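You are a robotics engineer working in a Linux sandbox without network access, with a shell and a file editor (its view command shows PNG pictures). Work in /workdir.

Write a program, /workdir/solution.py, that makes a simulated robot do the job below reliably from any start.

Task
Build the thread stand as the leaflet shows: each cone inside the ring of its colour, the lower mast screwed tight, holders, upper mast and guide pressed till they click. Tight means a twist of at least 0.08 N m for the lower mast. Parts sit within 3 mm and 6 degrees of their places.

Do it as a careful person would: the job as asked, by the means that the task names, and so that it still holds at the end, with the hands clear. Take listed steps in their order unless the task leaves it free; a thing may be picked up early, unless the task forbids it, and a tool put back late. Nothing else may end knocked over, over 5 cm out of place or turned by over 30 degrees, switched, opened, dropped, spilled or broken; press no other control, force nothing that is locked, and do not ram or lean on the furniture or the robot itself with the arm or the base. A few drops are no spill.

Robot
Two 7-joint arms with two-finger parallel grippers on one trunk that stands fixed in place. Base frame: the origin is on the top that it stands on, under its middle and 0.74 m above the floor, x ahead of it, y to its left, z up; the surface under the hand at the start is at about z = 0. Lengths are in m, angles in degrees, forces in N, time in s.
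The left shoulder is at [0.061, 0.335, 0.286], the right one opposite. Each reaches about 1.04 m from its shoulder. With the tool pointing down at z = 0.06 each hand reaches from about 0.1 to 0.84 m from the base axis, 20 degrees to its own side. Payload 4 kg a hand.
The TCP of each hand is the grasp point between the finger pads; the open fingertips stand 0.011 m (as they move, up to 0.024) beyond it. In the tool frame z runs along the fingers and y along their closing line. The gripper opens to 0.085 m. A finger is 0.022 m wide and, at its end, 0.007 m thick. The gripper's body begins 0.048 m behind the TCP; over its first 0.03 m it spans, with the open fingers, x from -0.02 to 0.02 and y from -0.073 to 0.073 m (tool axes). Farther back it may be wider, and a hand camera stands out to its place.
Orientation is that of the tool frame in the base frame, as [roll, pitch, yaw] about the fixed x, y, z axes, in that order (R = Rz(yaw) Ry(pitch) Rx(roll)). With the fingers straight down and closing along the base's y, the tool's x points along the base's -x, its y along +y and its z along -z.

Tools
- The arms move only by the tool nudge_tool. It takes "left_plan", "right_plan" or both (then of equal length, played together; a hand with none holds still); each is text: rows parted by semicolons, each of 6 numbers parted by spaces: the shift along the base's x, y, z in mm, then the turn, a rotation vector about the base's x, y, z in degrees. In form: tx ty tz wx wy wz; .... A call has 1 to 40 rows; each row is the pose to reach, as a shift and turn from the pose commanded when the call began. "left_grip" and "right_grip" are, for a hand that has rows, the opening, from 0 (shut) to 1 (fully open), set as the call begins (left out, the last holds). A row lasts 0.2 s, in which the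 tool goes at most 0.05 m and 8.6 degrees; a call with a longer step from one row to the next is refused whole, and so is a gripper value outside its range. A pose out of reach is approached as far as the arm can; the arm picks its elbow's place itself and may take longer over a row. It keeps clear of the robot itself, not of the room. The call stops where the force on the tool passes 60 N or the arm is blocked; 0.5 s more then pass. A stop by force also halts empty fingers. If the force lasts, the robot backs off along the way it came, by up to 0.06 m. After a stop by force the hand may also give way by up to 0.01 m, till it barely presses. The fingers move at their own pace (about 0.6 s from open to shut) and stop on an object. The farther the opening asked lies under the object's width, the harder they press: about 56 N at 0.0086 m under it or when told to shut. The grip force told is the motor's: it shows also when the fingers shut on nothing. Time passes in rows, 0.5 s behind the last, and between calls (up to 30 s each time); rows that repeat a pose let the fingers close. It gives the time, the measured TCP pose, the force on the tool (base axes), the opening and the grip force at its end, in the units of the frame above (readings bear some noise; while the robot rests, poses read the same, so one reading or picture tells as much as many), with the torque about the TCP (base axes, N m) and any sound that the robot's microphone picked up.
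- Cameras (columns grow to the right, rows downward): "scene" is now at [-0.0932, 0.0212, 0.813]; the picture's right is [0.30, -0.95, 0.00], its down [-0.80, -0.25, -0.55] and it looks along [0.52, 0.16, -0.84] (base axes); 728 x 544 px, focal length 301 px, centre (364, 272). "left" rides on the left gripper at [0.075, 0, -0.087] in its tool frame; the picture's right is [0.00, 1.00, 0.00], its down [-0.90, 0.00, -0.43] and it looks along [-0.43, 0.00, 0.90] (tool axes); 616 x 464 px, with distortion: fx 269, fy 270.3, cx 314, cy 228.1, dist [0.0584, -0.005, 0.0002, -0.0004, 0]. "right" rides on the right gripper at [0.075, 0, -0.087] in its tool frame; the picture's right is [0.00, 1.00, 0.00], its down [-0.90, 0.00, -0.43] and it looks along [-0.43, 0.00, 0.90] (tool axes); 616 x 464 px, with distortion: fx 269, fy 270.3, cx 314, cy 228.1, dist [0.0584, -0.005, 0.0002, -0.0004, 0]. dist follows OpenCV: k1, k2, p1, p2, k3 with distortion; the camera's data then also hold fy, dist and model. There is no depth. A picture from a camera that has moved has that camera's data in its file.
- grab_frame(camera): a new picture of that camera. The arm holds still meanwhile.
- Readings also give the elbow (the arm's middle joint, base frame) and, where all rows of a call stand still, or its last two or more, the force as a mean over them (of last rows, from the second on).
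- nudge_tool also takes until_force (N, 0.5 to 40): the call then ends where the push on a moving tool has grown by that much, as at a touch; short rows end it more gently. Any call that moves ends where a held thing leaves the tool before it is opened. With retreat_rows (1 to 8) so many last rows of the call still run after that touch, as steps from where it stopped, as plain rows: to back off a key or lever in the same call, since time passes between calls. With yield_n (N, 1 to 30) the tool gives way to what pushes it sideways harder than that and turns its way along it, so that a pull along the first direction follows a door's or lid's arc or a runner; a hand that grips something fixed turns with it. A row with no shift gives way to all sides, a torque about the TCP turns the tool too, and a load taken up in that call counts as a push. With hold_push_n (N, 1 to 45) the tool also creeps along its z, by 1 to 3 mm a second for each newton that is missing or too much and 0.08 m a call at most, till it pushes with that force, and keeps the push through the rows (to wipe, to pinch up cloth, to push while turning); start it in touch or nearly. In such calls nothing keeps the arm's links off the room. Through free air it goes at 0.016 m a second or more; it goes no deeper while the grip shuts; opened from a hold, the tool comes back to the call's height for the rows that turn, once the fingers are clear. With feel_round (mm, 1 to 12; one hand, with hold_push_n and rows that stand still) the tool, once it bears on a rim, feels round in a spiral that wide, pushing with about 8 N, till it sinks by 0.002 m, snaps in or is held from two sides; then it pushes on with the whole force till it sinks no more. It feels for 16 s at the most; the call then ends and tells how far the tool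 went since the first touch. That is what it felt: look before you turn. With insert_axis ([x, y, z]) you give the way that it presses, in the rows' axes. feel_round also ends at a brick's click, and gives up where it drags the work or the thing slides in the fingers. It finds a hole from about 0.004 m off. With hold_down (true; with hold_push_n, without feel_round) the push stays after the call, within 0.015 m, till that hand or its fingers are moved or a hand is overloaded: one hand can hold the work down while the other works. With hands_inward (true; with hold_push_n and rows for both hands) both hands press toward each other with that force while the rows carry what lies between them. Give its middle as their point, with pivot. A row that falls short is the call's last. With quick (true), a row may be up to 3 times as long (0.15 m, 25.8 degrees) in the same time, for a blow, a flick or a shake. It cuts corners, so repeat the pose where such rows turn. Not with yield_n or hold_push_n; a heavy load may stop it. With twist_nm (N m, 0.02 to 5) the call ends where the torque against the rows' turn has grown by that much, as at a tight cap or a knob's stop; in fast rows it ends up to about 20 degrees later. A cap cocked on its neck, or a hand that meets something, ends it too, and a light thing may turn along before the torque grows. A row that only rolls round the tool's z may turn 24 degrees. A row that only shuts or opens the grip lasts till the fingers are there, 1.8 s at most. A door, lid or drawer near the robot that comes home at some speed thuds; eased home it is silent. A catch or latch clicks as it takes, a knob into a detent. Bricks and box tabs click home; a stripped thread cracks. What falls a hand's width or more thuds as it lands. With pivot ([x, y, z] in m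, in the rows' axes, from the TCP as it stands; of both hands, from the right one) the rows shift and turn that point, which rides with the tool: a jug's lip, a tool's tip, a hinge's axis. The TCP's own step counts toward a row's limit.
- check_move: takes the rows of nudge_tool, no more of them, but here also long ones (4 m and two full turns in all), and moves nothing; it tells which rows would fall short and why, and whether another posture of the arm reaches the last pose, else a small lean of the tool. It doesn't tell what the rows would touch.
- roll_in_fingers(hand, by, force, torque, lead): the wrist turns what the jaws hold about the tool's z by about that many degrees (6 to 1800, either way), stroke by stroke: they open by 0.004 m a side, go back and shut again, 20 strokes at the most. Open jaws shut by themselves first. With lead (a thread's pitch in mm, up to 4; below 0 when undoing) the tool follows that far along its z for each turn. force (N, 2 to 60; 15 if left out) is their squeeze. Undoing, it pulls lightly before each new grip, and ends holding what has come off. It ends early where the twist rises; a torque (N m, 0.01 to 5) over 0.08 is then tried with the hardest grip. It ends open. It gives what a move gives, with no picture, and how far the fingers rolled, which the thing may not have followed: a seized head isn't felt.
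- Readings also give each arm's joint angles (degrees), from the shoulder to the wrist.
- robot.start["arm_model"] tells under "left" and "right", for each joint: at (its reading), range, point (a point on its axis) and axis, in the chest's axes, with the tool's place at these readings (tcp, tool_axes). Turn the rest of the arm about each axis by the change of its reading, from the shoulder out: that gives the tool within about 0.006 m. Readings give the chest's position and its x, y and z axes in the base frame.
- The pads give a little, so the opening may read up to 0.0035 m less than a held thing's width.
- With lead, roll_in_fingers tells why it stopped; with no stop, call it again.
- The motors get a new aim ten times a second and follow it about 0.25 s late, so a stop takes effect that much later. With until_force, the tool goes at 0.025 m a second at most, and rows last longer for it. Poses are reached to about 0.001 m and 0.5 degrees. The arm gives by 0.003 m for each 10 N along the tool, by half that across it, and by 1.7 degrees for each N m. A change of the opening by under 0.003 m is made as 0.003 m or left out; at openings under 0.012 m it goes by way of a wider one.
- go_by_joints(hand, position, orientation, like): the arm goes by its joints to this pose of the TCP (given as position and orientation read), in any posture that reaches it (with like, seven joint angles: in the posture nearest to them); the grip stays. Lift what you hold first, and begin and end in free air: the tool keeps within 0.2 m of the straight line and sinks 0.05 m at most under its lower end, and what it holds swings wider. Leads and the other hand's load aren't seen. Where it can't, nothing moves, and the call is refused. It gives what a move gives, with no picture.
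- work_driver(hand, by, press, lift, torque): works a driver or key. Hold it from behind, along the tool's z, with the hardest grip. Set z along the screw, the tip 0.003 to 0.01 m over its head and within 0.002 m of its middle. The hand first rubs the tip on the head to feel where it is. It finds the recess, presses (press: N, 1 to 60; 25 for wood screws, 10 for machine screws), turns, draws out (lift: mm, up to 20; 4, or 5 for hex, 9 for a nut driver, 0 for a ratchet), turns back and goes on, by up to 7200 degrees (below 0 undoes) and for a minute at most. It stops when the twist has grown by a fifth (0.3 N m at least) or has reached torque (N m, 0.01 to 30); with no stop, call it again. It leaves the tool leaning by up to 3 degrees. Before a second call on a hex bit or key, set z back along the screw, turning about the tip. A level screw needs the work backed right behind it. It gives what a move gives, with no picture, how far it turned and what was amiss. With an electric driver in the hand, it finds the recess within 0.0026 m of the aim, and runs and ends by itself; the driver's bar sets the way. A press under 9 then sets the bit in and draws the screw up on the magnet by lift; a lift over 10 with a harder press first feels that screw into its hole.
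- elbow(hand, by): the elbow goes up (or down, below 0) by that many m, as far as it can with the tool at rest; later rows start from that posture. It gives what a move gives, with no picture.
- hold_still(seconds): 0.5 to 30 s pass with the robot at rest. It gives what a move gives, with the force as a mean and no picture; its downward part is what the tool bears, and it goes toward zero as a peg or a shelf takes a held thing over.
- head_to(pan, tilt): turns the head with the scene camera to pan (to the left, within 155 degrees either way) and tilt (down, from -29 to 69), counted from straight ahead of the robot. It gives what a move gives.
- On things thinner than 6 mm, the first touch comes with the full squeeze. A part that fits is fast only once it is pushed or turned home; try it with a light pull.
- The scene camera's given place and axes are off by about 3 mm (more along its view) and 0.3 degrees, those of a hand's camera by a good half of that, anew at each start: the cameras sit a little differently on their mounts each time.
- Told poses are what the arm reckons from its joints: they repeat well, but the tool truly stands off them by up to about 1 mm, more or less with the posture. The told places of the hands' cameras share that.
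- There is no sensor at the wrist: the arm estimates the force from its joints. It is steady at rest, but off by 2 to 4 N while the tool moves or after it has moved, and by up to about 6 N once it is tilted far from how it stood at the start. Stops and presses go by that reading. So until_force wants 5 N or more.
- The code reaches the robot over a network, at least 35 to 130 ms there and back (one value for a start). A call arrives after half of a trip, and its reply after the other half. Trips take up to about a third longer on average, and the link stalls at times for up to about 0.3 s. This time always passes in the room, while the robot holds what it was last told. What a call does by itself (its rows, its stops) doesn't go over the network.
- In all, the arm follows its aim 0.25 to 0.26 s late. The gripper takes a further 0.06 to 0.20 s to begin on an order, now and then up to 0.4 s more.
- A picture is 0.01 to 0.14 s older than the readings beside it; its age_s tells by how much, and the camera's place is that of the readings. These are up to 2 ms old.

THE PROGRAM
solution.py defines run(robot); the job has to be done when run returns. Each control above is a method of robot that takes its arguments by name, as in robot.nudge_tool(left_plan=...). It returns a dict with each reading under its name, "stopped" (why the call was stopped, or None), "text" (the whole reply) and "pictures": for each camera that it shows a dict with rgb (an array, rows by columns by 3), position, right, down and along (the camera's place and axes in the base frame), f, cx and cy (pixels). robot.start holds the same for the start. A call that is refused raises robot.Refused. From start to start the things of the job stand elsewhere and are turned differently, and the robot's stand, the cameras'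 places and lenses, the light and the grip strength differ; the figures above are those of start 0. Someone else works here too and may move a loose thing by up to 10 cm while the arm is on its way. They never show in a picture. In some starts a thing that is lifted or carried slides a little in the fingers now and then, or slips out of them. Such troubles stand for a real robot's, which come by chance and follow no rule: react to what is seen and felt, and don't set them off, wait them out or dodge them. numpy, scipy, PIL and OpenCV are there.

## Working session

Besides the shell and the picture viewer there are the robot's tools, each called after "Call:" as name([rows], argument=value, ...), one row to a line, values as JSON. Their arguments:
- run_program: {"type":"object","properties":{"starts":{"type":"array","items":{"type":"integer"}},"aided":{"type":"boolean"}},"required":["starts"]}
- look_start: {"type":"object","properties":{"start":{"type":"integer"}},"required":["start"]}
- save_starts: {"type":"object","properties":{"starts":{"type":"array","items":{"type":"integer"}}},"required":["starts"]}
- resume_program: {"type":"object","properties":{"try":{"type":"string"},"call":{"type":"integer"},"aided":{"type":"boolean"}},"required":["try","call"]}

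Start 0 reads:
time_s: 0.0
left_position: [0.5243, 0.5032, 0.2728]
left_orientation: [-180.0, 0.0, -180.0]
left_force: [0.0, 0.0, 0.0]
left_wrist_torque: [0.0, 0.0, 0.0]
left_gripper_width: 0.0853
left_finger_force: 0.2
left_joint angles: [9.3, 32.8, 51.9, 78.8, -25.6, 80.5, -137.8]
left_elbow: [0.2902, 0.2998, 0.6368]
right_position: [0.3751, -0.0253, 0.3363]
right_orientation: [179.9, 0.0, -180.0]
right_force: [0.0, 0.0, 0.0]
right_wrist_torque: [0.0, 0.0, 0.0]
right_gripper_width: 0.0853
right_finger_force: 0.1
right_joint angles: [42.6, 17.6, -1.8, 80.0, 0.5, 82.4, 135.6]
right_elbow: [0.1571, -0.248, 0.6871]
chest position: [-0.0, 0.0, 0.2859]
chest axes: [[1.0, -0.0004, 0.0], [0.0004, 1.0, 0.0], [0.0, 0.0, 1.0]]
head pan, tilt: [17.6, 56.9]
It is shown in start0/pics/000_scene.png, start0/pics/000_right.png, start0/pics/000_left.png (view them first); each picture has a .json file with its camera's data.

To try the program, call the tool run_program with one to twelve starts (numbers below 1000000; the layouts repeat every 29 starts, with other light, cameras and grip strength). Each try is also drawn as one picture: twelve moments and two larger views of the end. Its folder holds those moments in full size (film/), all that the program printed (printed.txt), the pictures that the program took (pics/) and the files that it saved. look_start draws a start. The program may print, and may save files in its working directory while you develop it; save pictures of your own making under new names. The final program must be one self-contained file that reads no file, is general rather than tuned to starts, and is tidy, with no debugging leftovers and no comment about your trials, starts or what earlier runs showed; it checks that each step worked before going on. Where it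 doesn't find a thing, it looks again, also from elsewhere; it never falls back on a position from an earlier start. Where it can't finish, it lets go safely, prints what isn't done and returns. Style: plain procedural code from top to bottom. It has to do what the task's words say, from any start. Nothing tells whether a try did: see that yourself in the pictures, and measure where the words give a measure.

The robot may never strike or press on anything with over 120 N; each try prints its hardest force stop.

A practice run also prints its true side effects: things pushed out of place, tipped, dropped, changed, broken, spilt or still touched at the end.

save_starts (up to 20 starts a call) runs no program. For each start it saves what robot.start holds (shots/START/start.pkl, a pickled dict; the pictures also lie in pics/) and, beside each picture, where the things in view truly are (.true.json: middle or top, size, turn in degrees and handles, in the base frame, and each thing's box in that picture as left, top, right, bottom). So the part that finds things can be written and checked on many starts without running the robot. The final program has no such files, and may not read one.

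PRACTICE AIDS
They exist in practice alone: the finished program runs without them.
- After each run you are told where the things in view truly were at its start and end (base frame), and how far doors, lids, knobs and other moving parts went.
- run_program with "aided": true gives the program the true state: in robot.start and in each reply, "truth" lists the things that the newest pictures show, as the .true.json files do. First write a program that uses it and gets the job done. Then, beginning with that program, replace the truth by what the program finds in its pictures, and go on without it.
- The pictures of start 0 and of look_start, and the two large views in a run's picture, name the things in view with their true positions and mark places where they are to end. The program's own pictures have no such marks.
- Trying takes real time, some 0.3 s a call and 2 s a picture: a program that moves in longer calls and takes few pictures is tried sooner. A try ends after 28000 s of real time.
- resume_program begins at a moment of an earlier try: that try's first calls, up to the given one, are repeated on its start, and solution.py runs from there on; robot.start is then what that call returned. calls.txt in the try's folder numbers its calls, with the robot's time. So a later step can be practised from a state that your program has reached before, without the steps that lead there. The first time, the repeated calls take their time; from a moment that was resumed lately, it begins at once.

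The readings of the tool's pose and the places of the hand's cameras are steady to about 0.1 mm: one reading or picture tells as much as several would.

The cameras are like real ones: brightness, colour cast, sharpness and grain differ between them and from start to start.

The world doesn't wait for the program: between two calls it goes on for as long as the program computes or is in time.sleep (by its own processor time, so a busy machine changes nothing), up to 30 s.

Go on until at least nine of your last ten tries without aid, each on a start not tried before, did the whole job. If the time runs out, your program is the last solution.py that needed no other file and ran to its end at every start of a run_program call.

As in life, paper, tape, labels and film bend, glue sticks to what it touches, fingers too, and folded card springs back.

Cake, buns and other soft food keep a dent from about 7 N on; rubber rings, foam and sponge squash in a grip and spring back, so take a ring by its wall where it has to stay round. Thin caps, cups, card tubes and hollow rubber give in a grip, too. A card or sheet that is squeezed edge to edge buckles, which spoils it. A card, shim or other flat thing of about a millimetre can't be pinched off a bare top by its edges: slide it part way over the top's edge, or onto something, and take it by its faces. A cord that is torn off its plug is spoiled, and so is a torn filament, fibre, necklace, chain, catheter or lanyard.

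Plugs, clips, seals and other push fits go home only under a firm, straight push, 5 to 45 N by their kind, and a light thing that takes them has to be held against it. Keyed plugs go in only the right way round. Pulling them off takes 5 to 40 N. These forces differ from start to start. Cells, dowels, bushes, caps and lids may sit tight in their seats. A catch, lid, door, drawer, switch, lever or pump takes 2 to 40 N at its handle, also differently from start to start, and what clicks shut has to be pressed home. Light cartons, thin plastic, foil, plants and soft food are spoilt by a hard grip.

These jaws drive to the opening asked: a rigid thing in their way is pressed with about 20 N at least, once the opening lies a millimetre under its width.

```bash
cd /workdir; ls -laR . | head -60; for f in start0/pics/*.json; do echo $f; cat $f; echo; done; nproc; free -g; python3 -V; pip list 2>/dev/null
```

```text
.:
total 16
drwxr-xr-x  4 agent agent 4096 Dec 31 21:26 .
drwxr-xr-x 22 root  root  4096 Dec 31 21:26 ..
drwxr-xr-x  2 agent agent 4096 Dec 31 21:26 pics
drwxr-xr-x  3 agent agent 4096 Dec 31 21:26 start0

./pics:
total 8
drwxr-xr-x 2 agent agent 4096 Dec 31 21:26 .
drwxr-xr-x 4 agent agent 4096 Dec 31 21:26 ..

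./start0:
total 12
drwxr-xr-x 3 agent agent 4096 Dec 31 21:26 .
drwxr-xr-x 4 agent agent 4096 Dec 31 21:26 ..
drwxr-xr-x 2 agent agent 4096 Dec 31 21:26 pics

./start0/pics:
total 1512
drwxr-xr-x 2 agent agent   4096 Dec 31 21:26 .
drwxr-xr-x 3 agent agent   4096 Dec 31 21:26 ..
-rw-r--r-- 1 agent agent    274 Jan  1  1970 000_left.json
-rw-r--r-- 1 agent agent 360293 Jan  1  1970 000_left.png
-rw-r--r-- 1 agent agent    270 Jan  1  1970 000_right.json
-rw-r--r-- 1 agent agent 491372 Jan  1  1970 000_right.png
-rw-r--r-- 1 agent agent    196 Jan  1  1970 000_scene.json
-rw-r--r-- 1 agent agent 675753 Jan  1  1970 000_scene.png
start0/pics/000_left.json
{"position": [0.4491, 0.5027, 0.3603], "right": [-0.0004, 1.0, 0.0016], "down": [0.9032, -0.0003, 0.4293], "along": [0.4293, 0.0016, -0.9032], "f": 269.0, "cx": 314.0, "cy": 228.1, "fy": 270.3, "dist": [0.0584, -0.005, 0.0002, -0.0004, 0], "model": "radial", "age_s": 0.031}
start0/pics/000_right.json
{"position": [0.3, -0.0243, 0.4233], "right": [-0.0011, 1.0, 0.002], "down": [0.9032, 0.0001, 0.4292], "along": [0.4292, 0.0023, -0.9032], "f": 269.0, "cx": 314.0, "cy": 228.1, "fy": 270.3, "dist": [0.0584, -0.005, 0.0002, -0.0004, 0], "model": "radial", "age_s": 0.036}
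start0/pics/000_scene.json
{"position": [-0.0932, 0.0212, 0.813], "right": [0.3019, -0.9533, 0.0], "down": [-0.7989, -0.253, -0.5457], "along": [0.5202, 0.1647, -0.838], "f": 301.1, "cx": 364.0, "cy": 272.0, "age_s": 0.018}
2
               total        used        free      shared  buff/cache   available
Mem:               3           0           3           0           0           3
Swap:              0           0           0
Python 3.13.15
```

View /workdir/start0/pics/000_scene.png

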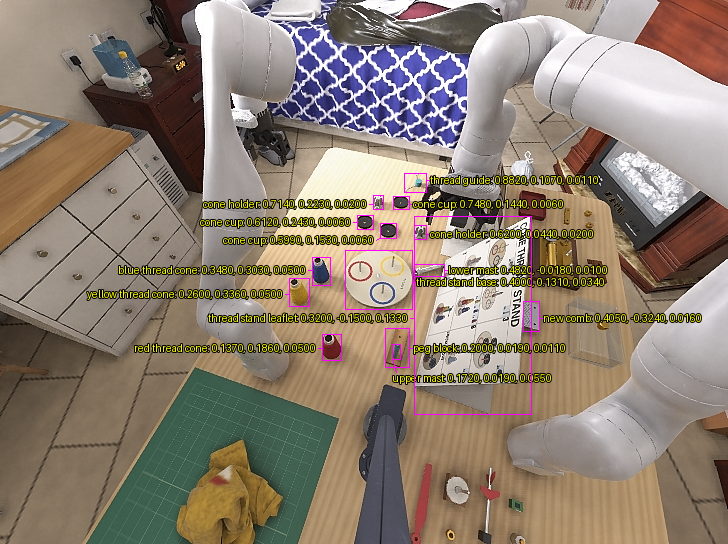

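View /workdir/start0/pics/000_right.png

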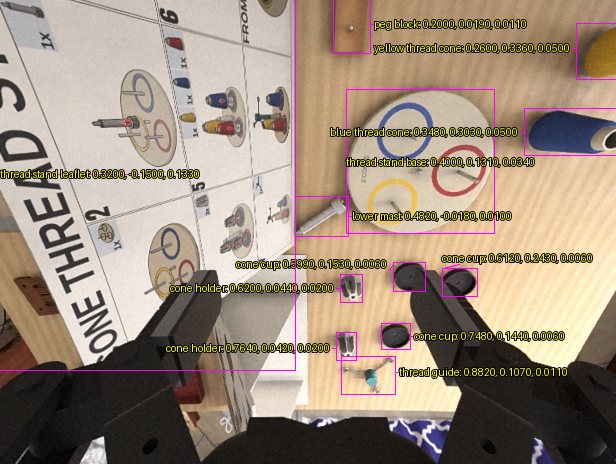

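View /workdir/start0/pics/000_left.png

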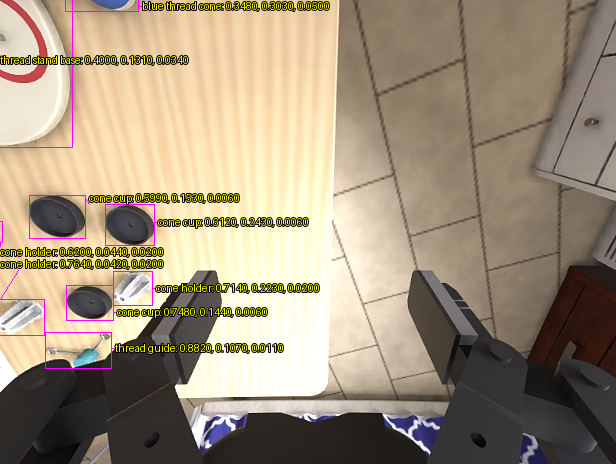

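Call:
save_starts(starts=[0,1,2,3,4,5,6,7,8,9,10,11,12,13,14])

```text
shots/0: start.pkl, pics/000_scene.true.json, pics/000_right.true.json, pics/000_left.true.json
shots/1: start.pkl, pics/000_scene.true.json, pics/000_right.true.json, pics/000_left.true.json
shots/2: start.pkl, pics/000_scene.true.json, pics/000_right.true.json, pics/000_left.true.json
shots/3: start.pkl, pics/000_scene.true.json, pics/000_right.true.json, pics/000_left.true.json
shots/4: start.pkl, pics/000_scene.true.json, pics/000_right.true.json, pics/000_left.true.json
shots/5: start.pkl, pics/000_scene.true.json, pics/000_right.true.json, pics/000_left.true.json
shots/6: start.pkl, pics/000_scene.true.json, pics/000_right.true.json, pics/000_left.true.json
shots/7: start.pkl, pics/000_scene.true.json, pics/000_right.true.json, pics/000_left.true.json
shots/8: start.pkl, pics/000_scene.true.json, pics/000_right.true.json, pics/000_left.true.json
shots/9: start.pkl, pics/000_scene.true.json, pics/000_right.true.json, pics/000_left.true.json
shots/10: start.pkl, pics/000_scene.true.json, pics/000_right.true.json, pics/000_left.true.json
shots/11: start.pkl, pics/000_scene.true.json, pics/000_right.true.json, pics/000_left.true.json
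shots/12: start.pkl, pics/000_scene.true.json, pics/000_right.true.json, pics/000_left.true.json
shots/13: start.pkl, pics/000_scene.true.json, pics/000_right.true.json, pics/000_left.true.json
shots/14: start.pkl, pics/000_scene.true.json, pics/000_right.true.json, pics/000_left.true.json
```

Call:
look_start(start=1)

```text
time_s: 0.0
left_position: [0.4443, 0.3128, 0.3348]
left_orientation: [179.9, 0.0, -180.0]
left_force: [0.0, 0.0, 0.0]
left_wrist_torque: [0.0, 0.0, 0.0]
left_gripper_width: 0.0852
left_finger_force: 0.1
left_joint angles: [-36.1, 16.2, -50.9, 88.7, 12.8, 81.2, 164.3]
left_elbow: [0.1469, 0.4031, 0.6909]
right_position: [0.3752, -0.0292, 0.2792]
right_orientation: [180.0, 0.0, 180.0]
right_force: [0.0, 0.0, 0.0]
right_wrist_torque: [0.0, 0.0, 0.0]
right_gripper_width: 0.0852
right_finger_force: 0.1
right_joint angles: [41.4, 19.0, -3.0, 88.7, 1.0, 72.3, 135.5]
right_elbow: [0.166, -0.2439, 0.6841]
chest position: [-0.0, -0.0, 0.2858]
chest axes: [[1.0, -0.0004, 0.0], [0.0004, 1.0, 0.0], [0.0, 0.0, 1.0]]
head pan, tilt: [29.6, 62.1]
pictures: runs/002_start1/pics/000_scene.png, runs/002_start1/pics/000_right.png, runs/002_start1/pics/000_left.png
```

```bash
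cd /workdir; ls -R shots/0 runs; cat shots/0/pics/000_scene.true.json; python3 -c "
import pickle
d=pickle.load(open('shots/0/start.pkl','rb'))
for k,v in d.items():
    if k!='pictures': print(k,':',v)
for k,v in d['pictures'].items(): print(k,{a:(b.shape if a=='rgb' else b) for a,b in v.items()})
"; python3 -c "import cv2,scipy,numpy;print(cv2.__version__,scipy.__version__,numpy.__version__)"; python3 -c "import matplotlib; print('mpl')"; python3 -c "import sklearn"; python3 -c "import torch"; which gcc
```

```text
runs:
002_start1

runs/002_start1:
pics

runs/002_start1/pics:
000_left.json
000_left.png
000_right.json
000_right.png
000_scene.json
000_scene.png

shots/0:
pics
start.pkl

shots/0/pics:
000_left.json
000_left.png
000_left.true.json
000_right.json
000_right.png
000_right.true.json
000_scene.json
000_scene.png
000_scene.true.json
{"time_s": 0.0, "things": [{"name": "thread stand base", "centre": [0.4, 0.131, 0.034], "size": [0.212, 0.212, 0.068], "yaw": 178.0, "tilt": 0, "foot_top_z": [0.0, 0.068], "box": [345, 250, 412, 309]}, {"name": "cone cup", "centre": [0.612, 0.243, 0.006], "size": [0.058, 0.058, 0.012], "yaw": 69.0, "tilt": 0, "foot_top_z": [0.0, 0.012], "box": [357, 215, 373, 229]}, {"name": "red thread cone", "centre": [0.137, 0.186, 0.05], "size": [0.052, 0.052, 0.1], "yaw": 144.0, "tilt": 0, "foot_top_z": [0.0, 0.1], "box": [322, 334, 341, 360]}, {"name": "cone cup", "centre": [0.599, 0.153, 0.006], "size": [0.058, 0.058, 0.012], "yaw": -80.0, "tilt": 0, "foot_top_z": [0.0, 0.012], "box": [380, 223, 396, 238]}, {"name": "blue thread cone", "centre": [0.348, 0.303, 0.05], "size": [0.052, 0.052, 0.1], "yaw": -130.0, "tilt": 0, "foot_top_z": [0.0, 0.1], "box": [312, 257, 330, 285]}, {"name": "cone cup", "centre": [0.748, 0.144, 0.006], "size": [0.058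, 0.058, 0.012], "yaw": -45.0, "tilt": 0, "foot_top_z": [0.0, 0.012], "box": [393, 196, 409, 209]}, {"name": "yellow thread cone", "centre": [0.26, 0.336, 0.05], "size": [0.052, 0.052, 0.1], "yaw": 157.0, "tilt": 0, "foot_top_z": [0.0, 0.1], "box": [289, 278, 309, 306]}, {"name": "cone holder", "centre": [0.714, 0.223, 0.02], "size": [0.041, 0.041, 0.04], "yaw": -85.0, "tilt": 0, "foot_top_z": [0.0, 0.04], "box": [373, 195, 383, 209]}, {"name": "cone holder", "centre": [0.764, 0.042, 0.02], "size": [0.041, 0.041, 0.04], "yaw": 10.0, "tilt": 0, "foot_top_z": [0.0, 0.04]}, {"name": "cone holder", "centre": [0.62, 0.044, 0.02], "size": [0.041, 0.041, 0.04], "yaw": -20.0, "tilt": 0, "foot_top_z": [0.0, 0.04], "box": [414, 225, 426, 239]}, {"name": "lower mast", "centre": [0.482, -0.018, 0.01], "size": [0.025, 0.025, 0.099], "yaw": 29.0, "tilt": 93, "foot_top_z": [-0.01, 0.029], "box": [414, 264, 444, 276]}, {"name": "upper mast", "centre": [0.172, 0.019, 0.055], "size": [0.015, 0.015, 0.086], "yaw": 180.0, "tilt": 0, "foot_top_z": [0.012, 0.098], "box": [392, 344, 400, 359]}, {"name": "thread guide", "centre": [0.882, 0.107, 0.011], "size": [0.119, 0.107, 0.022], "yaw": 108.0, "tilt": 0, "foot_top_z": [0.0, 0.022], "box": [404, 173, 426, 192]}, {"name": "thread stand leaflet", "centre": [0.32, -0.15, 0.133], "size": [0.42, 0.193, 0.265], "yaw": 178.0, "tilt": 0, "foot_top_z": [0.0, 0.265], "box": [414, 216, 531, 414]}, {"name": "peg block", "centre": [0.2, 0.019, 0.011], "size": [0.1, 0.04, 0.022], "yaw": 180.0, "tilt": 0, "foot_top_z": [0.0, 0.022], "box": [385, 328, 409, 367]}, {"name": "new comb", "centre": [0.405, -0.324, 0.016], "size": [0.084, 0.045, 0.008], "yaw": 0.0, "tilt": 0, "foot_top_z": [0.012, 0.02], "box": [523, 301, 539, 331]}]}stopped : None
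text : time_s: 0.0
left_position: [0.5243, 0.5032, 0.2728]
left_orientation: [-180.0, 0.0, -180.0]
left_force: [0.0, 0.0, 0.0]
left_wrist_torque: [0.0, 0.0, 0.0]
left_gripper_width: 0.0853
left_finger_force: 0.2
left_joint angles: [9.3, 32.8, 51.9, 78.8, -25.6, 80.5, -137.8]
left_elbow: [0.2902, 0.2998, 0.6368]
right_position: [0.3751, -0.0253, 0.3363]
right_orientation: [179.9, 0.0, -180.0]
right_force: [0.0, 0.0, 0.0]
right_wrist_torque: [0.0, 0.0, 0.0]
right_gripper_width: 0.0853
right_finger_force: 0.1
right_joint angles: [42.6, 17.6, -1.8, 80.0, 0.5, 82.4, 135.6]
right_elbow: [0.1571, -0.248, 0.6871]
chest position: [-0.0, 0.0, 0.2859]
chest axes: [[1.0, -0.0004, 0.0], [0.0004, 1.0, 0.0], [0.0, 0.0, 1.0]]
head pan, tilt: [17.6, 56.9]
time_s : 0.0
left_position : [0.5243, 0.5032, 0.2728]
left_orientation : [-180.0, 0.0, -180.0]
left_force : [0.0, 0.0, 0.0]
left_wrist_torque : [0.0, 0.0, 0.0]
left_gripper_width : 0.0853
left_finger_force : 0.2
left_joint angles : [9.3, 32.8, 51.9, 78.8, -25.6, 80.5, -137.8]
left_elbow : [0.2902, 0.2998, 0.6368]
right_position : [0.3751, -0.0253, 0.3363]
right_orientation : [179.9, 0.0, -180.0]
right_force : [0.0, 0.0, 0.0]
right_wrist_torque : [0.0, 0.0, 0.0]
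right_gripper_width : 0.0853
right_finger_force : 0.1
right_joint angles : [42.6, 17.6, -1.8, 80.0, 0.5, 82.4, 135.6]
right_elbow : [0.1571, -0.248, 0.6871]
chest position : [-0.0, 0.0, 0.2859]
chest axes : [[1.0, -0.0004, 0.0], [0.0004, 1.0, 0.0], [0.0, 0.0, 1.0]]
head pan, tilt : [17.6, 56.9]
arm_model : {'left': {'at': [9.35, 32.8, 51.92, 78.77, -25.61, 80.54, -137.82], 'range': [[-175.0, 175.0], [-126.0, 126.0], [-175.0, 175.0], [2.0, 145.0], [-175.0, 175.0], [-117.0, 117.0], [-175.0, 175.0]], 'point': [[0.06, 0.33, -0.1283], [0.0609, 0.3353, 0.0], [0.1744, 0.3231, 0.1769], [0.2903, 0.3, 0.351], [0.4463, 0.4334, 0.3141], [0.5239, 0.5034, 0.2967], [0.524, 0.5034, 0.1293]], 'axis': [[0.0, 0.0, -1.0], [0.1625, 0.9867, 0.0], [0.5345, -0.088, 0.8406], [-0.5527, 0.7161, 0.4264], [0.7313, 0.6621, -0.164], [-0.6711, 0.7413, 0.0001], [0.0002, 0.0003, -1.0]], 'slides': [False, False, False, False, False, False, False], 'tcp': [0.5241, 0.5034, -0.0128], 'tool_axes': [[-1.0, 0.0004, -0.0002], [0.0004, 1.0, 0.0003], [0.0002, 0.0003, -1.0]]}, 'right': {'at': [42.62, 17.57, -1.76, 79.95, 0.5, 82.45, 135.65], 'range': [[-175.0, 175.0], [-126.0, 126.0], [-175.0, 175.0], [2.0, 145.0], [-175.0, 175.0], [-117.0, 117.0], [-175.0, 175.0]], 'point': [[0.06, -0.33, -0.1283], [0.0636, -0.334, 0.0], [0.1147, -0.2957, 0.2006], [0.1569, -0.2481, 0.4012], [0.3002, -0.099, 0.3741], [0.3752, -0.0255, 0.3602], [0.3751, -0.0252, 0.1928]], 'axis': [[0.0, 0.0, 1.0], [-0.6772, 0.7358, 0.0], [-0.2221, -0.2044, -0.9534], [-0.6984, 0.7157, 0.0093], [-0.7087, -0.6933, 0.1307], [-0.6992, 0.7149, 0.0005], [-0.0002, -0.0009, 1.0]], 'slides': [False, False, False, False, False, False, False], 'tcp': [0.3751, -0.0251, 0.0507], 'tool_axes': [[-1.0, -0.0002, -0.0002], [-0.0002, 1.0, 0.0009], [0.0002, 0.0009, -1.0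]]}}
scene {'position': array([-0.0932,  0.0212,  0.813 ]), 'right': array([ 0.3019, -0.9533,  0.    ]), 'down': array([-0.7989, -0.253 , -0.5457]), 'along': array([ 0.5202,  0.1647, -0.838 ]), 'f': 301.1, 'cx': 364.0, 'cy': 272.0, 'age_s': 0.018, 'rgb': (544, 728, 3)}
right {'position': array([ 0.3   , -0.0243,  0.4233]), 'right': array([-0.0011,  1.    ,  0.002 ]), 'down': array([9.032e-01, 1.000e-04, 4.292e-01]), 'along': array([ 0.4292,  0.0023, -0.9032]), 'f': 269.0, 'cx': 314.0, 'cy': 228.1, 'fy': 270.3, 'dist': array([ 0.0584, -0.005 ,  0.0002, -0.0004,  0.    ]), 'model': 'radial', 'age_s': 0.036, 'rgb': (464, 616, 3)}
left {'position': array([0.4491, 0.5027, 0.3603]), 'right': array([-4.0e-04,  1.0e+00,  1.6e-03]), 'down': array([ 9.032e-01, -3.000e-04,  4.293e-01]), 'along': array([ 0.4293,  0.0016, -0.9032]), 'f': 269.0, 'cx': 314.0, 'cy': 228.1, 'fy': 270.3, 'dist': array([ 0.0584, -0.005 ,  0.0002, -0.0004,  0.    ]), 'model': 'radial', 'age_s': 0.031, 'rgb': (464, 616, 3)}
4.12.0 1.16.1 2.3.5Traceback (most recent call last):
  File "<string>", line 1, in <module>
    import matplotlib; print('mpl')
    ^^^^^^^^^^^^^^^^^
ModuleNotFoundError: No module named 'matplotlib'
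Traceback (most recent call last):
  File "<string>", line 1, in <module>
    import sklearn
ModuleNotFoundError: No module named 'sklearn'
Traceback (most recent call last):
  File "<string>", line 1, in <module>
    import torch
ModuleNotFoundError: No module named 'torch'
which: no gcc in (/usr/local/sbin:/usr/local/bin:/usr/sbin:/usr/bin:/sbin:/bin)
```

View /workdir/runs/002_start1/pics/000_scene.png

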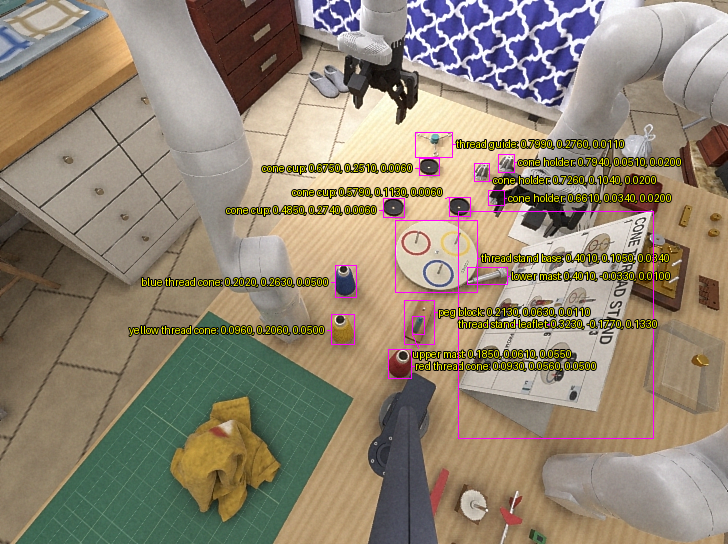

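Call:
save_starts(starts=[15,16,17,18,19,20,21,22,23,24,25,26,27,28])

```text
shots/15: start.pkl, pics/000_scene.true.json, pics/000_right.true.json, pics/000_left.true.json
shots/16: start.pkl, pics/000_scene.true.json, pics/000_right.true.json, pics/000_left.true.json
shots/17: start.pkl, pics/000_scene.true.json, pics/000_right.true.json, pics/000_left.true.json
shots/18: start.pkl, pics/000_scene.true.json, pics/000_right.true.json, pics/000_left.true.json
shots/19: start.pkl, pics/000_scene.true.json, pics/000_right.true.json, pics/000_left.true.json
shots/20: start.pkl, pics/000_scene.true.json, pics/000_right.true.json, pics/000_left.true.json
shots/21: start.pkl, pics/000_scene.true.json, pics/000_right.true.json, pics/000_left.true.json
shots/22: start.pkl, pics/000_scene.true.json, pics/000_right.true.json, pics/000_left.true.json
shots/23: start.pkl, pics/000_scene.true.json, pics/000_right.true.json, pics/000_left.true.json
shots/24: start.pkl, pics/000_scene.true.json, pics/000_right.true.json, pics/000_left.true.json
shots/25: start.pkl, pics/000_scene.true.json, pics/000_right.true.json, pics/000_left.true.json
shots/26: start.pkl, pics/000_scene.true.json, pics/000_right.true.json, pics/000_left.true.json
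shots/27: start.pkl, pics/000_scene.true.json, pics/000_right.true.json, pics/000_left.true.json
shots/28: start.pkl, pics/000_scene.true.json, pics/000_right.true.json, pics/000_left.true.json
```

```bash
cd /workdir; mkdir -p tmp; cat > survey.py <<'E'
import json,pickle,numpy as np,cv2
ims=[]
for s in range(29):
    d=pickle.load(open(f'shots/{s}/start.pkl','rb'))
    T={}
    for c in ['scene','left','right']:
        for t in json.load(open(f'shots/{s}/pics/000_{c}.true.json'))['things']:
            T[(t['name'],tuple(t['centre']))]=t
    print('---',s,d['left_position'],d['right_position'],d['head pan, tilt'],d['chest position'],d['chest axes'][0])
    out=[]
    for (n,c),t in sorted(T.items()):
        out.append(f"{n.replace('thread ','').replace('cone c','c').replace('cone h','h')}({c[0]:.2f},{c[1]:.2f},y{t['yaw']:.0f}"+(f",t{t['tilt']}" if t['tilt'] else '')+")")
    print(' '.join(out))
    ims.append(d['pictures']['scene']['rgb'][:,:,::-1])
for k in range(0,29,6):
    g=ims[k:k+6]; g+= [g[0]*0]*(6-len(g))
    cv2.imwrite(f'tmp/m{k//6}.jpg',np.vstack([np.hstack(g[:3]),np.hstack(g[3:])]))
E
python3 survey.py
```

```text
--- 0 [0.5243, 0.5032, 0.2728] [0.3751, -0.0253, 0.3363] [17.6, 56.9] [-0.0, 0.0, 0.2859] [1.0, -0.0004, 0.0]
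blue cone(0.35,0.30,y-130) cup(0.60,0.15,y-80) cup(0.61,0.24,y69) cup(0.75,0.14,y-45) holder(0.62,0.04,y-20) holder(0.71,0.22,y-85) holder(0.76,0.04,y10) lower mast(0.48,-0.02,y29,t93) new comb(0.41,-0.32,y0) peg block(0.20,0.02,y180) red cone(0.14,0.19,y144) guide(0.88,0.11,y108) stand base(0.40,0.13,y178) stand leaflet(0.32,-0.15,y178) upper mast(0.17,0.02,y180) yellow cone(0.26,0.34,y157)
--- 1 [0.4443, 0.3128, 0.3348] [0.3752, -0.0292, 0.2792] [29.6, 62.1] [-0.0, -0.0, 0.2858] [1.0, -0.0004, 0.0]
blue cone(0.20,0.26,y-84) cup(0.48,0.27,y-95) cup(0.58,0.11,y-39) cup(0.68,0.25,y-87) holder(0.66,0.03,y102) holder(0.73,0.10,y85) holder(0.79,0.05,y-30) lower mast(0.40,-0.03,y47,t93) peg block(0.21,0.06,y-174) red cone(0.09,0.06,y-152) guide(0.80,0.28,y59) stand base(0.40,0.10,y179) stand leaflet(0.32,-0.18,y179) upper mast(0.18,0.06,y-174) yellow cone(0.10,0.21,y129)
--- 2 [0.4538, 0.5998, 0.2554] [0.3753, 0.0277, 0.2753] [15.7, 62.5] [0.0, 0.0, 0.2858] [1.0, 0.0002, 0.0]
blue cone(0.21,-0.06,y133) cup(0.44,0.55,y159) cup(0.53,0.37,y-135) cup(0.63,0.32,y-154) holder(0.48,0.47,y-42) holder(0.56,0.46,y-142) holder(0.69,0.39,y34) lower mast(0.14,-0.00,y138,t93) main shaft(0.29,-0.32,y45) peg block(0.36,0.03,y-116) red cone(0.19,0.12,y76) guide(0.62,0.60,y176) stand base(0.40,0.27,y-139) stand leaflet(0.52,-0.03,y-137) upper mast(0.35,0.01,y-116) yellow cone(0.03,0.12,y-146)
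--- 3 [0.422, 0.1825, 0.3365] [0.4254, -0.1743, 0.3279] [-3.1, 68.2] [-0.0001, 0.0001, 0.2859] [1.0, -0.0002, 0.0]
blue cone(0.45,-0.48,y29) cup(0.13,0.04,y-134) cup(0.32,0.13,y-60) cup(0.34,0.02,y-104) holder(0.15,0.19,y107) holder(0.23,0.14,y-155) holder(0.41,0.21,y-49) lower mast(0.39,-0.36,y-102,t84) music box leaflet(0.59,0.21,y90) peg block(0.33,-0.32,y-80) red cone(0.36,-0.46,y55) guide(0.36,0.34,y70) stand base(0.28,-0.14,y-91) stand leaflet(0.61,-0.23,y-90) upper mast(0.34,-0.35,y-80) yellow cone(0.16,-0.36,y-85)
--- 4 [0.4456, 0.1115, 0.3297] [0.4195, -0.1874, 0.3516] [-14.8, 64.0] [-0.0001, -0.0, 0.2857] [1.0, 0.0, 0.0]
blue cone(0.26,-0.31,y21) cup(0.15,-0.06,y-107) cup(0.24,0.04,y168) cup(0.34,0.07,y-5) holder(0.16,0.02,y119) holder(0.17,0.20,y-65) holder(0.33,0.16,y160) lower mast(0.15,-0.38,y170,t93) music box leaflet(0.59,0.21,y90) peg block(0.38,-0.34,y-69) guide(0.39,0.31,y-100) stand base(0.32,-0.15,y-89) stand leaflet(0.58,-0.27,y-77) upper mast(0.39,-0.36,y-69) yellow cone(0.26,-0.41,y-133)
--- 5 [0.3947, 0.487, 0.3075] [0.3724, 0.0523, 0.3088] [20.9, 59.0] [0.0, -0.0001, 0.2859] [1.0, 0.0002, 0.0]
blue cone(0.24,0.11,y180) cup(0.30,0.50,y-94) cup(0.57,0.39,y149) cup(0.58,0.25,y43) holder(0.45,0.46,y169) holder(0.49,0.16,y107) holder(0.66,0.42,y101) lower mast(0.40,0.06,y-56,t93) peg block(0.32,0.04,y-129) red cone(0.10,0.06,y78) guide(0.78,0.49,y40) stand base(0.38,0.29,y-127) stand leaflet(0.54,-0.04,y-130) upper mast(0.30,0.02,y-129) yellow cone(0.15,0.20,y-161)
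--- 6 [0.4009, 0.2242, 0.2882] [0.4971, -0.2207, 0.3085] [-3.9, 68.8] [-0.0001, -0.0002, 0.2857] [1.0, -0.0002, 0.0]
cup(0.11,-0.03,y-62) cup(0.31,0.10,y-153) cup(0.43,0.08,y-92) holder(0.10,0.18,y114) holder(0.22,0.10,y-118) holder(0.44,0.20,y97) lower mast(0.42,-0.35,y-42,t93) music box leaflet(0.59,0.27,y90) peg block(0.39,-0.29,y-91) red cone(0.20,-0.28,y60) guide(0.27,0.36,y-151) stand base(0.33,-0.10,y-92) stand leaflet(0.59,-0.19,y-91) upper mast(0.38,-0.32,y-91) yellow cone(0.34,-0.41,y106)
--- 7 [0.3818, 0.2564, 0.3492] [0.3644, -0.0921, 0.3468] [-1.7, 67.1] [-0.0, -0.0001, 0.2858] [1.0, -0.0002, 0.0]
blue cone(0.18,-0.23,y71) cup(0.17,0.14,y-82) cup(0.31,0.14,y145) cup(0.32,0.24,y125) holder(0.05,0.17,y-171) holder(0.21,0.35,y-5) holder(0.40,0.21,y83) lower mast(0.47,0.13,y-9,t93) music box leaflet(0.59,0.32,y90) peg block(0.39,-0.22,y-80) red cone(0.31,-0.21,y18) guide(0.38,0.43,y-74) stand base(0.28,-0.04,y84) stand leaflet(0.59,-0.20,y-77) upper mast(0.40,-0.25,y-80) yellow cone(0.19,-0.35,y-5)
--- 8 [0.4011, 0.5163, 0.3043] [0.3764, 0.0084, 0.2982] [34.5, 56.8] [-0.0001, -0.0, 0.2858] [1.0, 0.0, 0.0]
blue cone(0.21,0.38,y-161) cup(0.34,0.55,y28) cup(0.53,0.55,y-109) cup(0.57,0.34,y-64) holder(0.43,0.42,y66) holder(0.56,0.46,y108) holder(0.67,0.40,y-148) lower mast(0.32,0.13,y-35,t94) main shaft(0.29,-0.32,y45) peg block(0.34,0.04,y-128) red cone(0.16,0.26,y50) guide(0.69,0.67,y68) stand base(0.39,0.25,y-135) stand leaflet(0.52,-0.04,y-145) upper mast(0.32,0.02,y-129) yellow cone(0.21,0.04,y15)
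--- 9 [0.506, 0.3703, 0.2922] [0.3747, -0.0321, 0.3143] [26.9, 62.1] [-0.0001, -0.0001, 0.2859] [1.0, -0.0004, 0.0]
blue cone(0.17,0.37,y-127) cup(0.56,0.03,y-171) cup(0.60,0.21,y158) cup(0.77,0.21,y168) holder(0.61,0.33,y57) holder(0.65,0.04,y118) holder(0.68,0.11,y164) lower mast(0.34,0.02,y25,t93) new comb(0.41,-0.32,y0) peg block(0.22,0.02,y157) red cone(0.11,0.03,y-127) guide(0.81,0.07,y100) stand base(0.40,0.15,y180) stand leaflet(0.29,-0.16,y177) upper mast(0.20,0.03,y157) yellow cone(0.18,0.15,y57)
--- 10 [0.4127, 0.2025, 0.3472] [0.4902, -0.235, 0.2611] [-10.1, 65.4] [0.0, -0.0001, 0.2857] [1.0, -0.0002, 0.0]
blue cone(0.27,-0.41,y93) cup(0.11,0.01,y0) cup(0.32,0.05,y-87) cup(0.42,0.29,y101) holder(0.14,-0.08,y174) holder(0.15,0.12,y-118) holder(0.41,0.12,y-103) lower mast(0.19,-0.45,y156,t93) music box leaflet(0.59,0.21,y90) peg block(0.42,-0.33,y-84) red cone(0.29,-0.54,y-26,t1) guide(0.21,0.24,y-150) stand base(0.32,-0.14,y-97) stand leaflet(0.61,-0.25,y-92) upper mast(0.42,-0.36,y-84) yellow cone(0.37,-0.44,y17)
--- 11 [0.4458, 0.112, 0.2786] [0.4816, -0.2509, 0.2984] [-12.4, 63.3] [0.0002, 0.0001, 0.2858] [1.0, -0.0002, 0.0]
blue cone(0.22,-0.29,y-166) cup(0.13,0.14,y-170) cup(0.29,0.10,y-137) cup(0.40,0.05,y114) holder(0.10,-0.02,y-145) holder(0.22,0.02,y-94) holder(0.39,0.19,y87) lower mast(0.50,-0.39,y145,t93) music box leaflet(0.59,0.21,y90) peg block(0.40,-0.38,y-74) red cone(0.41,-0.51,y29) guide(0.27,0.24,y0) stand base(0.30,-0.13,y-88) stand leaflet(0.62,-0.23,y-88) upper mast(0.40,-0.41,y-74) yellow cone(0.29,-0.38,y101)
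--- 12 [0.4153, 0.446, 0.2983] [0.3734, 0.0416, 0.2948] [23.4, 58.7] [-0.0001, -0.0001, 0.2858] [1.0, 0.0002, 0.0]
blue cone(0.17,0.07,y-127) cup(0.40,0.47,y-127) cup(0.50,0.39,y-80) cup(0.58,0.31,y-117) holder(0.37,0.58,y148) holder(0.64,0.42,y-15) holder(0.69,0.34,y17) lower mast(0.17,0.21,y66,t93) main shaft(0.29,-0.32,y45) peg block(0.34,0.03,y-127) red cone(0.26,0.10,y176) guide(0.63,0.64,y-162) stand base(0.43,0.22,y-132) stand leaflet(0.54,-0.05,y-141) upper mast(0.33,0.01,y-127) yellow cone(0.18,-0.06,y172)
--- 13 [0.4433, 0.3142, 0.2647] [0.3737, -0.0441, 0.3402] [0.4, 64.2] [-0.0, 0.0001, 0.2857] [1.0, 0.0, 0.0]
blue cone(0.18,-0.21,y173) cup(0.13,0.18,y-121) cup(0.25,0.35,y-118) cup(0.41,0.10,y-16) holder(0.14,0.27,y-99) holder(0.32,0.19,y87) holder(0.40,0.18,y-20) lower mast(0.08,-0.24,y114,t93) music box leaflet(0.59,0.32,y90) peg block(0.41,-0.11,y-104) red cone(0.42,-0.38,y66) guide(0.37,0.37,y4) stand base(0.21,-0.02,y-62) stand leaflet(0.57,-0.13,y-91) upper mast(0.41,-0.14,y-104) yellow cone(0.28,-0.23,y89)
--- 14 [0.4123, 0.2031, 0.2693] [0.4471, -0.1098, 0.2621] [11.6, 67.8] [-0.0, 0.0, 0.2855] [1.0, 0.0, 0.0]
blue cone(0.19,-0.21,y98) cup(0.13,-0.00,y-123) cup(0.16,0.27,y-94) cup(0.30,0.12,y-52) holder(0.08,0.16,y-110) holder(0.41,0.39,y32) holder(0.42,0.23,y-63) lower mast(0.45,-0.14,y-85,t93) music box leaflet(0.59,0.32,y90) peg block(0.39,-0.26,y-88) red cone(0.29,-0.28,y-46) guide(0.28,0.42,y48) stand base(0.31,-0.06,y-90) stand leaflet(0.59,-0.13,y-90) upper mast(0.40,-0.29,y-88) yellow cone(0.18,-0.33,y-41)
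--- 15 [0.3877, 0.5673, 0.3287] [0.3745, 0.0291, 0.2556] [34.4, 58.8] [-0.0, -0.0001, 0.2858] [1.0, 0.0, 0.0]
blue cone(0.09,0.11,y-125) cup(0.17,0.25,y175) cup(0.52,0.37,y-129) cup(0.60,0.28,y-128) holder(0.43,0.51,y38) holder(0.62,0.41,y-149) holder(0.64,0.48,y-57) lower mast(0.43,0.10,y130,t93) main shaft(0.29,-0.32,y45) peg block(0.33,0.06,y-135) red cone(0.22,0.13,y-157) guide(0.61,0.61,y-26) stand base(0.40,0.25,y-135) stand leaflet(0.54,-0.03,y-139) upper mast(0.31,0.04,y-135) yellow cone(0.17,0.05,y-156)
--- 16 [0.5406, 0.0585, 0.3247] [0.5366, -0.3684, 0.2926] [-17.9, 64.4] [0.0, 0.0002, 0.2857] [1.0, -0.0002, 0.0]
blue cone(0.21,-0.40,y-14) cup(0.13,-0.02,y-118) cup(0.26,0.03,y-73) cup(0.43,0.02,y61) holder(0.08,0.06,y45) holder(0.26,0.11,y-118) holder(0.30,0.24,y-139) lower mast(0.23,-0.30,y132,t93) music box leaflet(0.59,0.21,y90) peg block(0.33,-0.37,y-96) red cone(0.40,-0.50,y-147) guide(0.18,0.23,y-104) stand base(0.33,-0.14,y-88) stand leaflet(0.58,-0.26,y-97) upper mast(0.33,-0.40,y-96) yellow cone(0.30,-0.47,y-59)
--- 17 [0.402, 0.5228, 0.2867] [0.3762, 0.0165, 0.3045] [6.6, 68.6] [0.0, 0.0, 0.2857] [1.0, -0.0002, 0.0]
blue cone(0.28,-0.30,y-102) cup(0.07,0.18,y-35) cup(0.27,0.18,y-88) cup(0.38,0.37,y-26) holder(0.18,0.22,y152) holder(0.28,0.25,y91) holder(0.36,0.26,y110) lower mast(0.37,-0.32,y-165,t93) music box leaflet(0.54,0.36,y90) peg block(0.38,-0.11,y-102) red cone(0.22,-0.19,y70) guide(0.23,0.42,y146) stand base(0.21,0.00,y-94) stand leaflet(0.55,-0.08,y-86) upper mast(0.38,-0.14,y-102) yellow cone(0.01,-0.14,y28)
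--- 18 [0.4402, 0.6037, 0.3269] [0.3718, 0.0568, 0.292] [6.7, 66.4] [0.0003, -0.0, 0.2858] [1.0, -0.0002, 0.0]
blue cone(0.01,-0.10,y79) cup(-0.05,0.18,y44) cup(0.05,0.18,y-120) cup(0.15,0.25,y129) holder(0.17,0.38,y-62) holder(0.24,0.23,y122) holder(0.26,0.38,y-156) lower mast(0.23,-0.25,y111,t93) music box leaflet(0.49,0.41,y90) peg block(0.26,-0.14,y-99) red cone(0.16,-0.33,y-35) guide(0.26,0.51,y153) stand base(0.22,0.05,y-89) stand leaflet(0.50,-0.10,y-87) upper mast(0.25,-0.17,y-99) yellow cone(0.13,-0.18,y33)
--- 19 [0.4215, 0.3436, 0.3474] [0.3752, -0.0304, 0.3203] [14.5, 61.9] [0.0002, 0.0002, 0.2859] [1.0, -0.0004, 0.0]
blue cone(0.15,0.14,y137) cup(0.51,0.01,y-92) cup(0.53,0.31,y147) cup(0.70,0.21,y26) holder(0.50,0.18,y117) holder(0.62,0.20,y-168) holder(0.67,0.08,y171) lower mast(0.27,0.24,y43,t93) music box leaflet(0.71,-0.19,y0) peg block(0.16,0.01,y-162) red cone(0.17,0.30,y129) guide(0.83,0.10,y-73) stand base(0.35,0.10,y180) stand leaflet(0.26,-0.17,y-177) upper mast(0.13,0.01,y-162) yellow cone(0.03,0.15,y71)
--- 20 [0.4294, 0.3334, 0.3299] [0.3736, -0.0474, 0.3248] [18.7, 58.7] [-0.0001, 0.0, 0.286] [1.0, 0.0, 0.0]
blue cone(0.11,0.01,y-42) cup(0.57,0.01,y-12) cup(0.57,0.11,y-134) cup(0.58,0.27,y-170) holder(0.66,0.14,y-29) holder(0.68,0.05,y137) holder(0.74,0.30,y7) lower mast(0.21,0.17,y-157,t84) new comb(0.41,-0.32,y0) peg block(0.20,0.12,y-164) red cone(0.23,0.41,y-81) guide(0.81,0.14,y-122) stand base(0.40,0.15,y180) stand leaflet(0.30,-0.17,y179) upper mast(0.17,0.11,y-164) yellow cone(0.21,-0.02,y13)
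--- 21 [0.4491, 0.3065, 0.3323] [0.374, -0.0399, 0.2937] [16.7, 58.8] [-0.0001, 0.0001, 0.2858] [1.0, 0.0, 0.0]
blue cone(0.25,0.34,y-30) cup(0.57,0.12,y12) cup(0.58,0.38,y31) cup(0.74,0.17,y-123) holder(0.58,0.20,y40) holder(0.65,0.17,y-89) holder(0.73,0.08,y-113) lower mast(0.57,0.05,y22,t93) new comb(0.41,-0.32,y0) peg block(0.22,0.03,y176) red cone(0.09,0.08,y133) guide(0.86,0.22,y82) stand base(0.40,0.15,y180) stand leaflet(0.30,-0.16,y-176) upper mast(0.19,0.03,y176) yellow cone(0.21,0.19,y129)
--- 22 [0.4479, 0.4385, 0.3327] [0.3763, -0.0068, 0.2836] [7.3, 60.5] [0.0, 0.0001, 0.2857] [1.0, 0.0, 0.0]
blue cone(0.22,0.22,y43) cup(0.57,0.23,y-177) cup(0.59,0.09,y-172) cup(0.72,0.18,y82) holder(0.51,0.42,y-156) holder(0.67,0.08,y-77) holder(0.68,0.01,y68) lower mast(0.34,0.07,y-71,t93) new comb(0.41,-0.32,y0) peg block(0.21,0.07,y-159) red cone(0.01,0.17,y-160,t2) guide(0.84,0.15,y-171) stand base(0.40,0.19,y-180) stand leaflet(0.29,-0.10,y178) upper mast(0.19,0.07,y-159) yellow cone(0.09,0.22,y2)
--- 23 [0.4931, 0.3753, 0.2724] [0.3712, -0.0588, 0.3337] [0.6, 65.2] [0.0001, 0.0002, 0.2858] [1.0, -0.0002, 0.0]
blue cone(0.29,-0.40,y-102) cup(0.15,0.27,y107) cup(0.28,0.21,y174) cup(0.42,0.19,y-134) holder(0.16,0.07,y126) holder(0.17,0.18,y-123) holder(0.29,0.28,y82) lower mast(0.14,-0.22,y-161,t93) music box leaflet(0.59,0.32,y90) peg block(0.39,-0.27,y-68) red cone(0.19,-0.42,y67) guide(0.30,0.42,y141) stand base(0.32,-0.05,y-92) stand leaflet(0.56,-0.19,y-85) upper mast(0.40,-0.29,y-68) yellow cone(0.25,-0.29,y168)
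--- 24 [0.0693, 0.8053, 0.2658] [0.3761, 0.0077, 0.3495] [58.4, 60.1] [-0.0, 0.0001, 0.2859] [1.0, 0.0, 0.0]
blue cone(0.10,0.22,y-28) cup(0.09,0.48,y-98) cup(0.33,0.64,y104) cup(0.41,0.64,y-8) holder(0.18,0.66,y-174) holder(0.33,0.85,y123) holder(0.36,0.75,y-74) lower mast(0.40,0.21,y131,t93) main shaft(0.63,-0.02,y90) peg block(0.34,0.22,y-92) red cone(0.27,0.23,y98) guide(0.17,0.89,y55) stand base(0.30,0.45,y-90) upper mast(0.34,0.19,y-92) upper rotor(0.56,-0.12,y90) yellow cone(0.17,0.09,y-74)
--- 25 [0.3872, 0.4668, 0.309] [0.3743, 0.0363, 0.284] [14.2, 58.0] [0.0002, -0.0, 0.2857] [1.0, 0.0002, 0.0]
blue cone(0.18,0.35,y-109) cup(0.35,0.55,y50) cup(0.46,0.62,y46) cup(0.52,0.49,y133) holder(0.58,0.39,y154) holder(0.64,0.32,y-143) holder(0.77,0.46,y17) lower mast(0.25,-0.09,y86,t93) main shaft(0.29,-0.32,y45) peg block(0.28,0.10,y-114) red cone(0.33,-0.04,y157) guide(0.72,0.59,y-7) stand base(0.43,0.27,y150) stand leaflet(0.56,-0.04,y-138) upper mast(0.27,0.07,y-114) yellow cone(0.15,0.07,y-141)
--- 26 [0.503, 0.2917, 0.3128] [0.3738, -0.0422, 0.3265] [31.6, 58.3] [0.0001, 0.0, 0.2858] [1.0, 0.0, 0.0]
blue cone(0.12,0.11,y123) cup(0.53,0.07,y-175) cup(0.66,0.27,y4) cup(0.66,0.07,y35) holder(0.54,-0.03,y-153) holder(0.54,0.18,y80) holder(0.65,0.15,y83) lower mast(0.30,-0.00,y38,t93) music box leaflet(0.71,-0.19,y0) peg block(0.16,0.01,y-173) red cone(0.01,0.12,y43) guide(0.81,0.03,y59) stand base(0.34,0.13,y178) stand leaflet(0.26,-0.15,y178) upper mast(0.13,0.01,y-173) yellow cone(0.22,0.29,y22)
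--- 27 [0.433, 0.1549, 0.3024] [0.4913, -0.2325, 0.2801] [-10.0, 63.6] [0.0002, -0.0, 0.2858] [1.0, -0.0002, 0.0]
blue cone(0.24,-0.26,y-55) cup(0.11,-0.02,y-118) cup(0.32,0.10,y-111) cup(0.43,0.12,y-48) holder(0.18,0.19,y-51) holder(0.22,0.06,y-123) holder(0.30,0.20,y-164) lower mast(0.38,-0.37,y-155,t83) music box leaflet(0.59,0.27,y90) peg block(0.35,-0.31,y-75) red cone(0.20,-0.49,y69) guide(0.30,0.34,y122) stand base(0.33,-0.09,y-91) stand leaflet(0.59,-0.24,y-97) upper mast(0.35,-0.34,y-75) yellow cone(0.19,-0.35,y32)
--- 28 [0.4583, 0.0405, 0.265] [0.4515, -0.3027, 0.3263] [-18.2, 68.8] [-0.0, 0.0001, 0.2858] [1.0, -0.0002, 0.0]
blue cone(0.17,-0.35,y-91) cup(0.25,0.01,y-83) cup(0.30,0.15,y-174) cup(0.44,0.07,y1) holder(0.11,0.02,y136) holder(0.32,0.25,y-171) holder(0.39,0.18,y-103) lower mast(0.43,-0.01,y60,t93) music box leaflet(0.59,0.21,y90) peg block(0.39,-0.33,y-76) red cone(0.27,-0.35,y37) guide(0.20,0.29,y67) stand base(0.30,-0.15,y-90) stand leaflet(0.59,-0.31,y-88) upper mast(0.40,-0.35,y-76) yellow cone(0.15,-0.53,y148)
```

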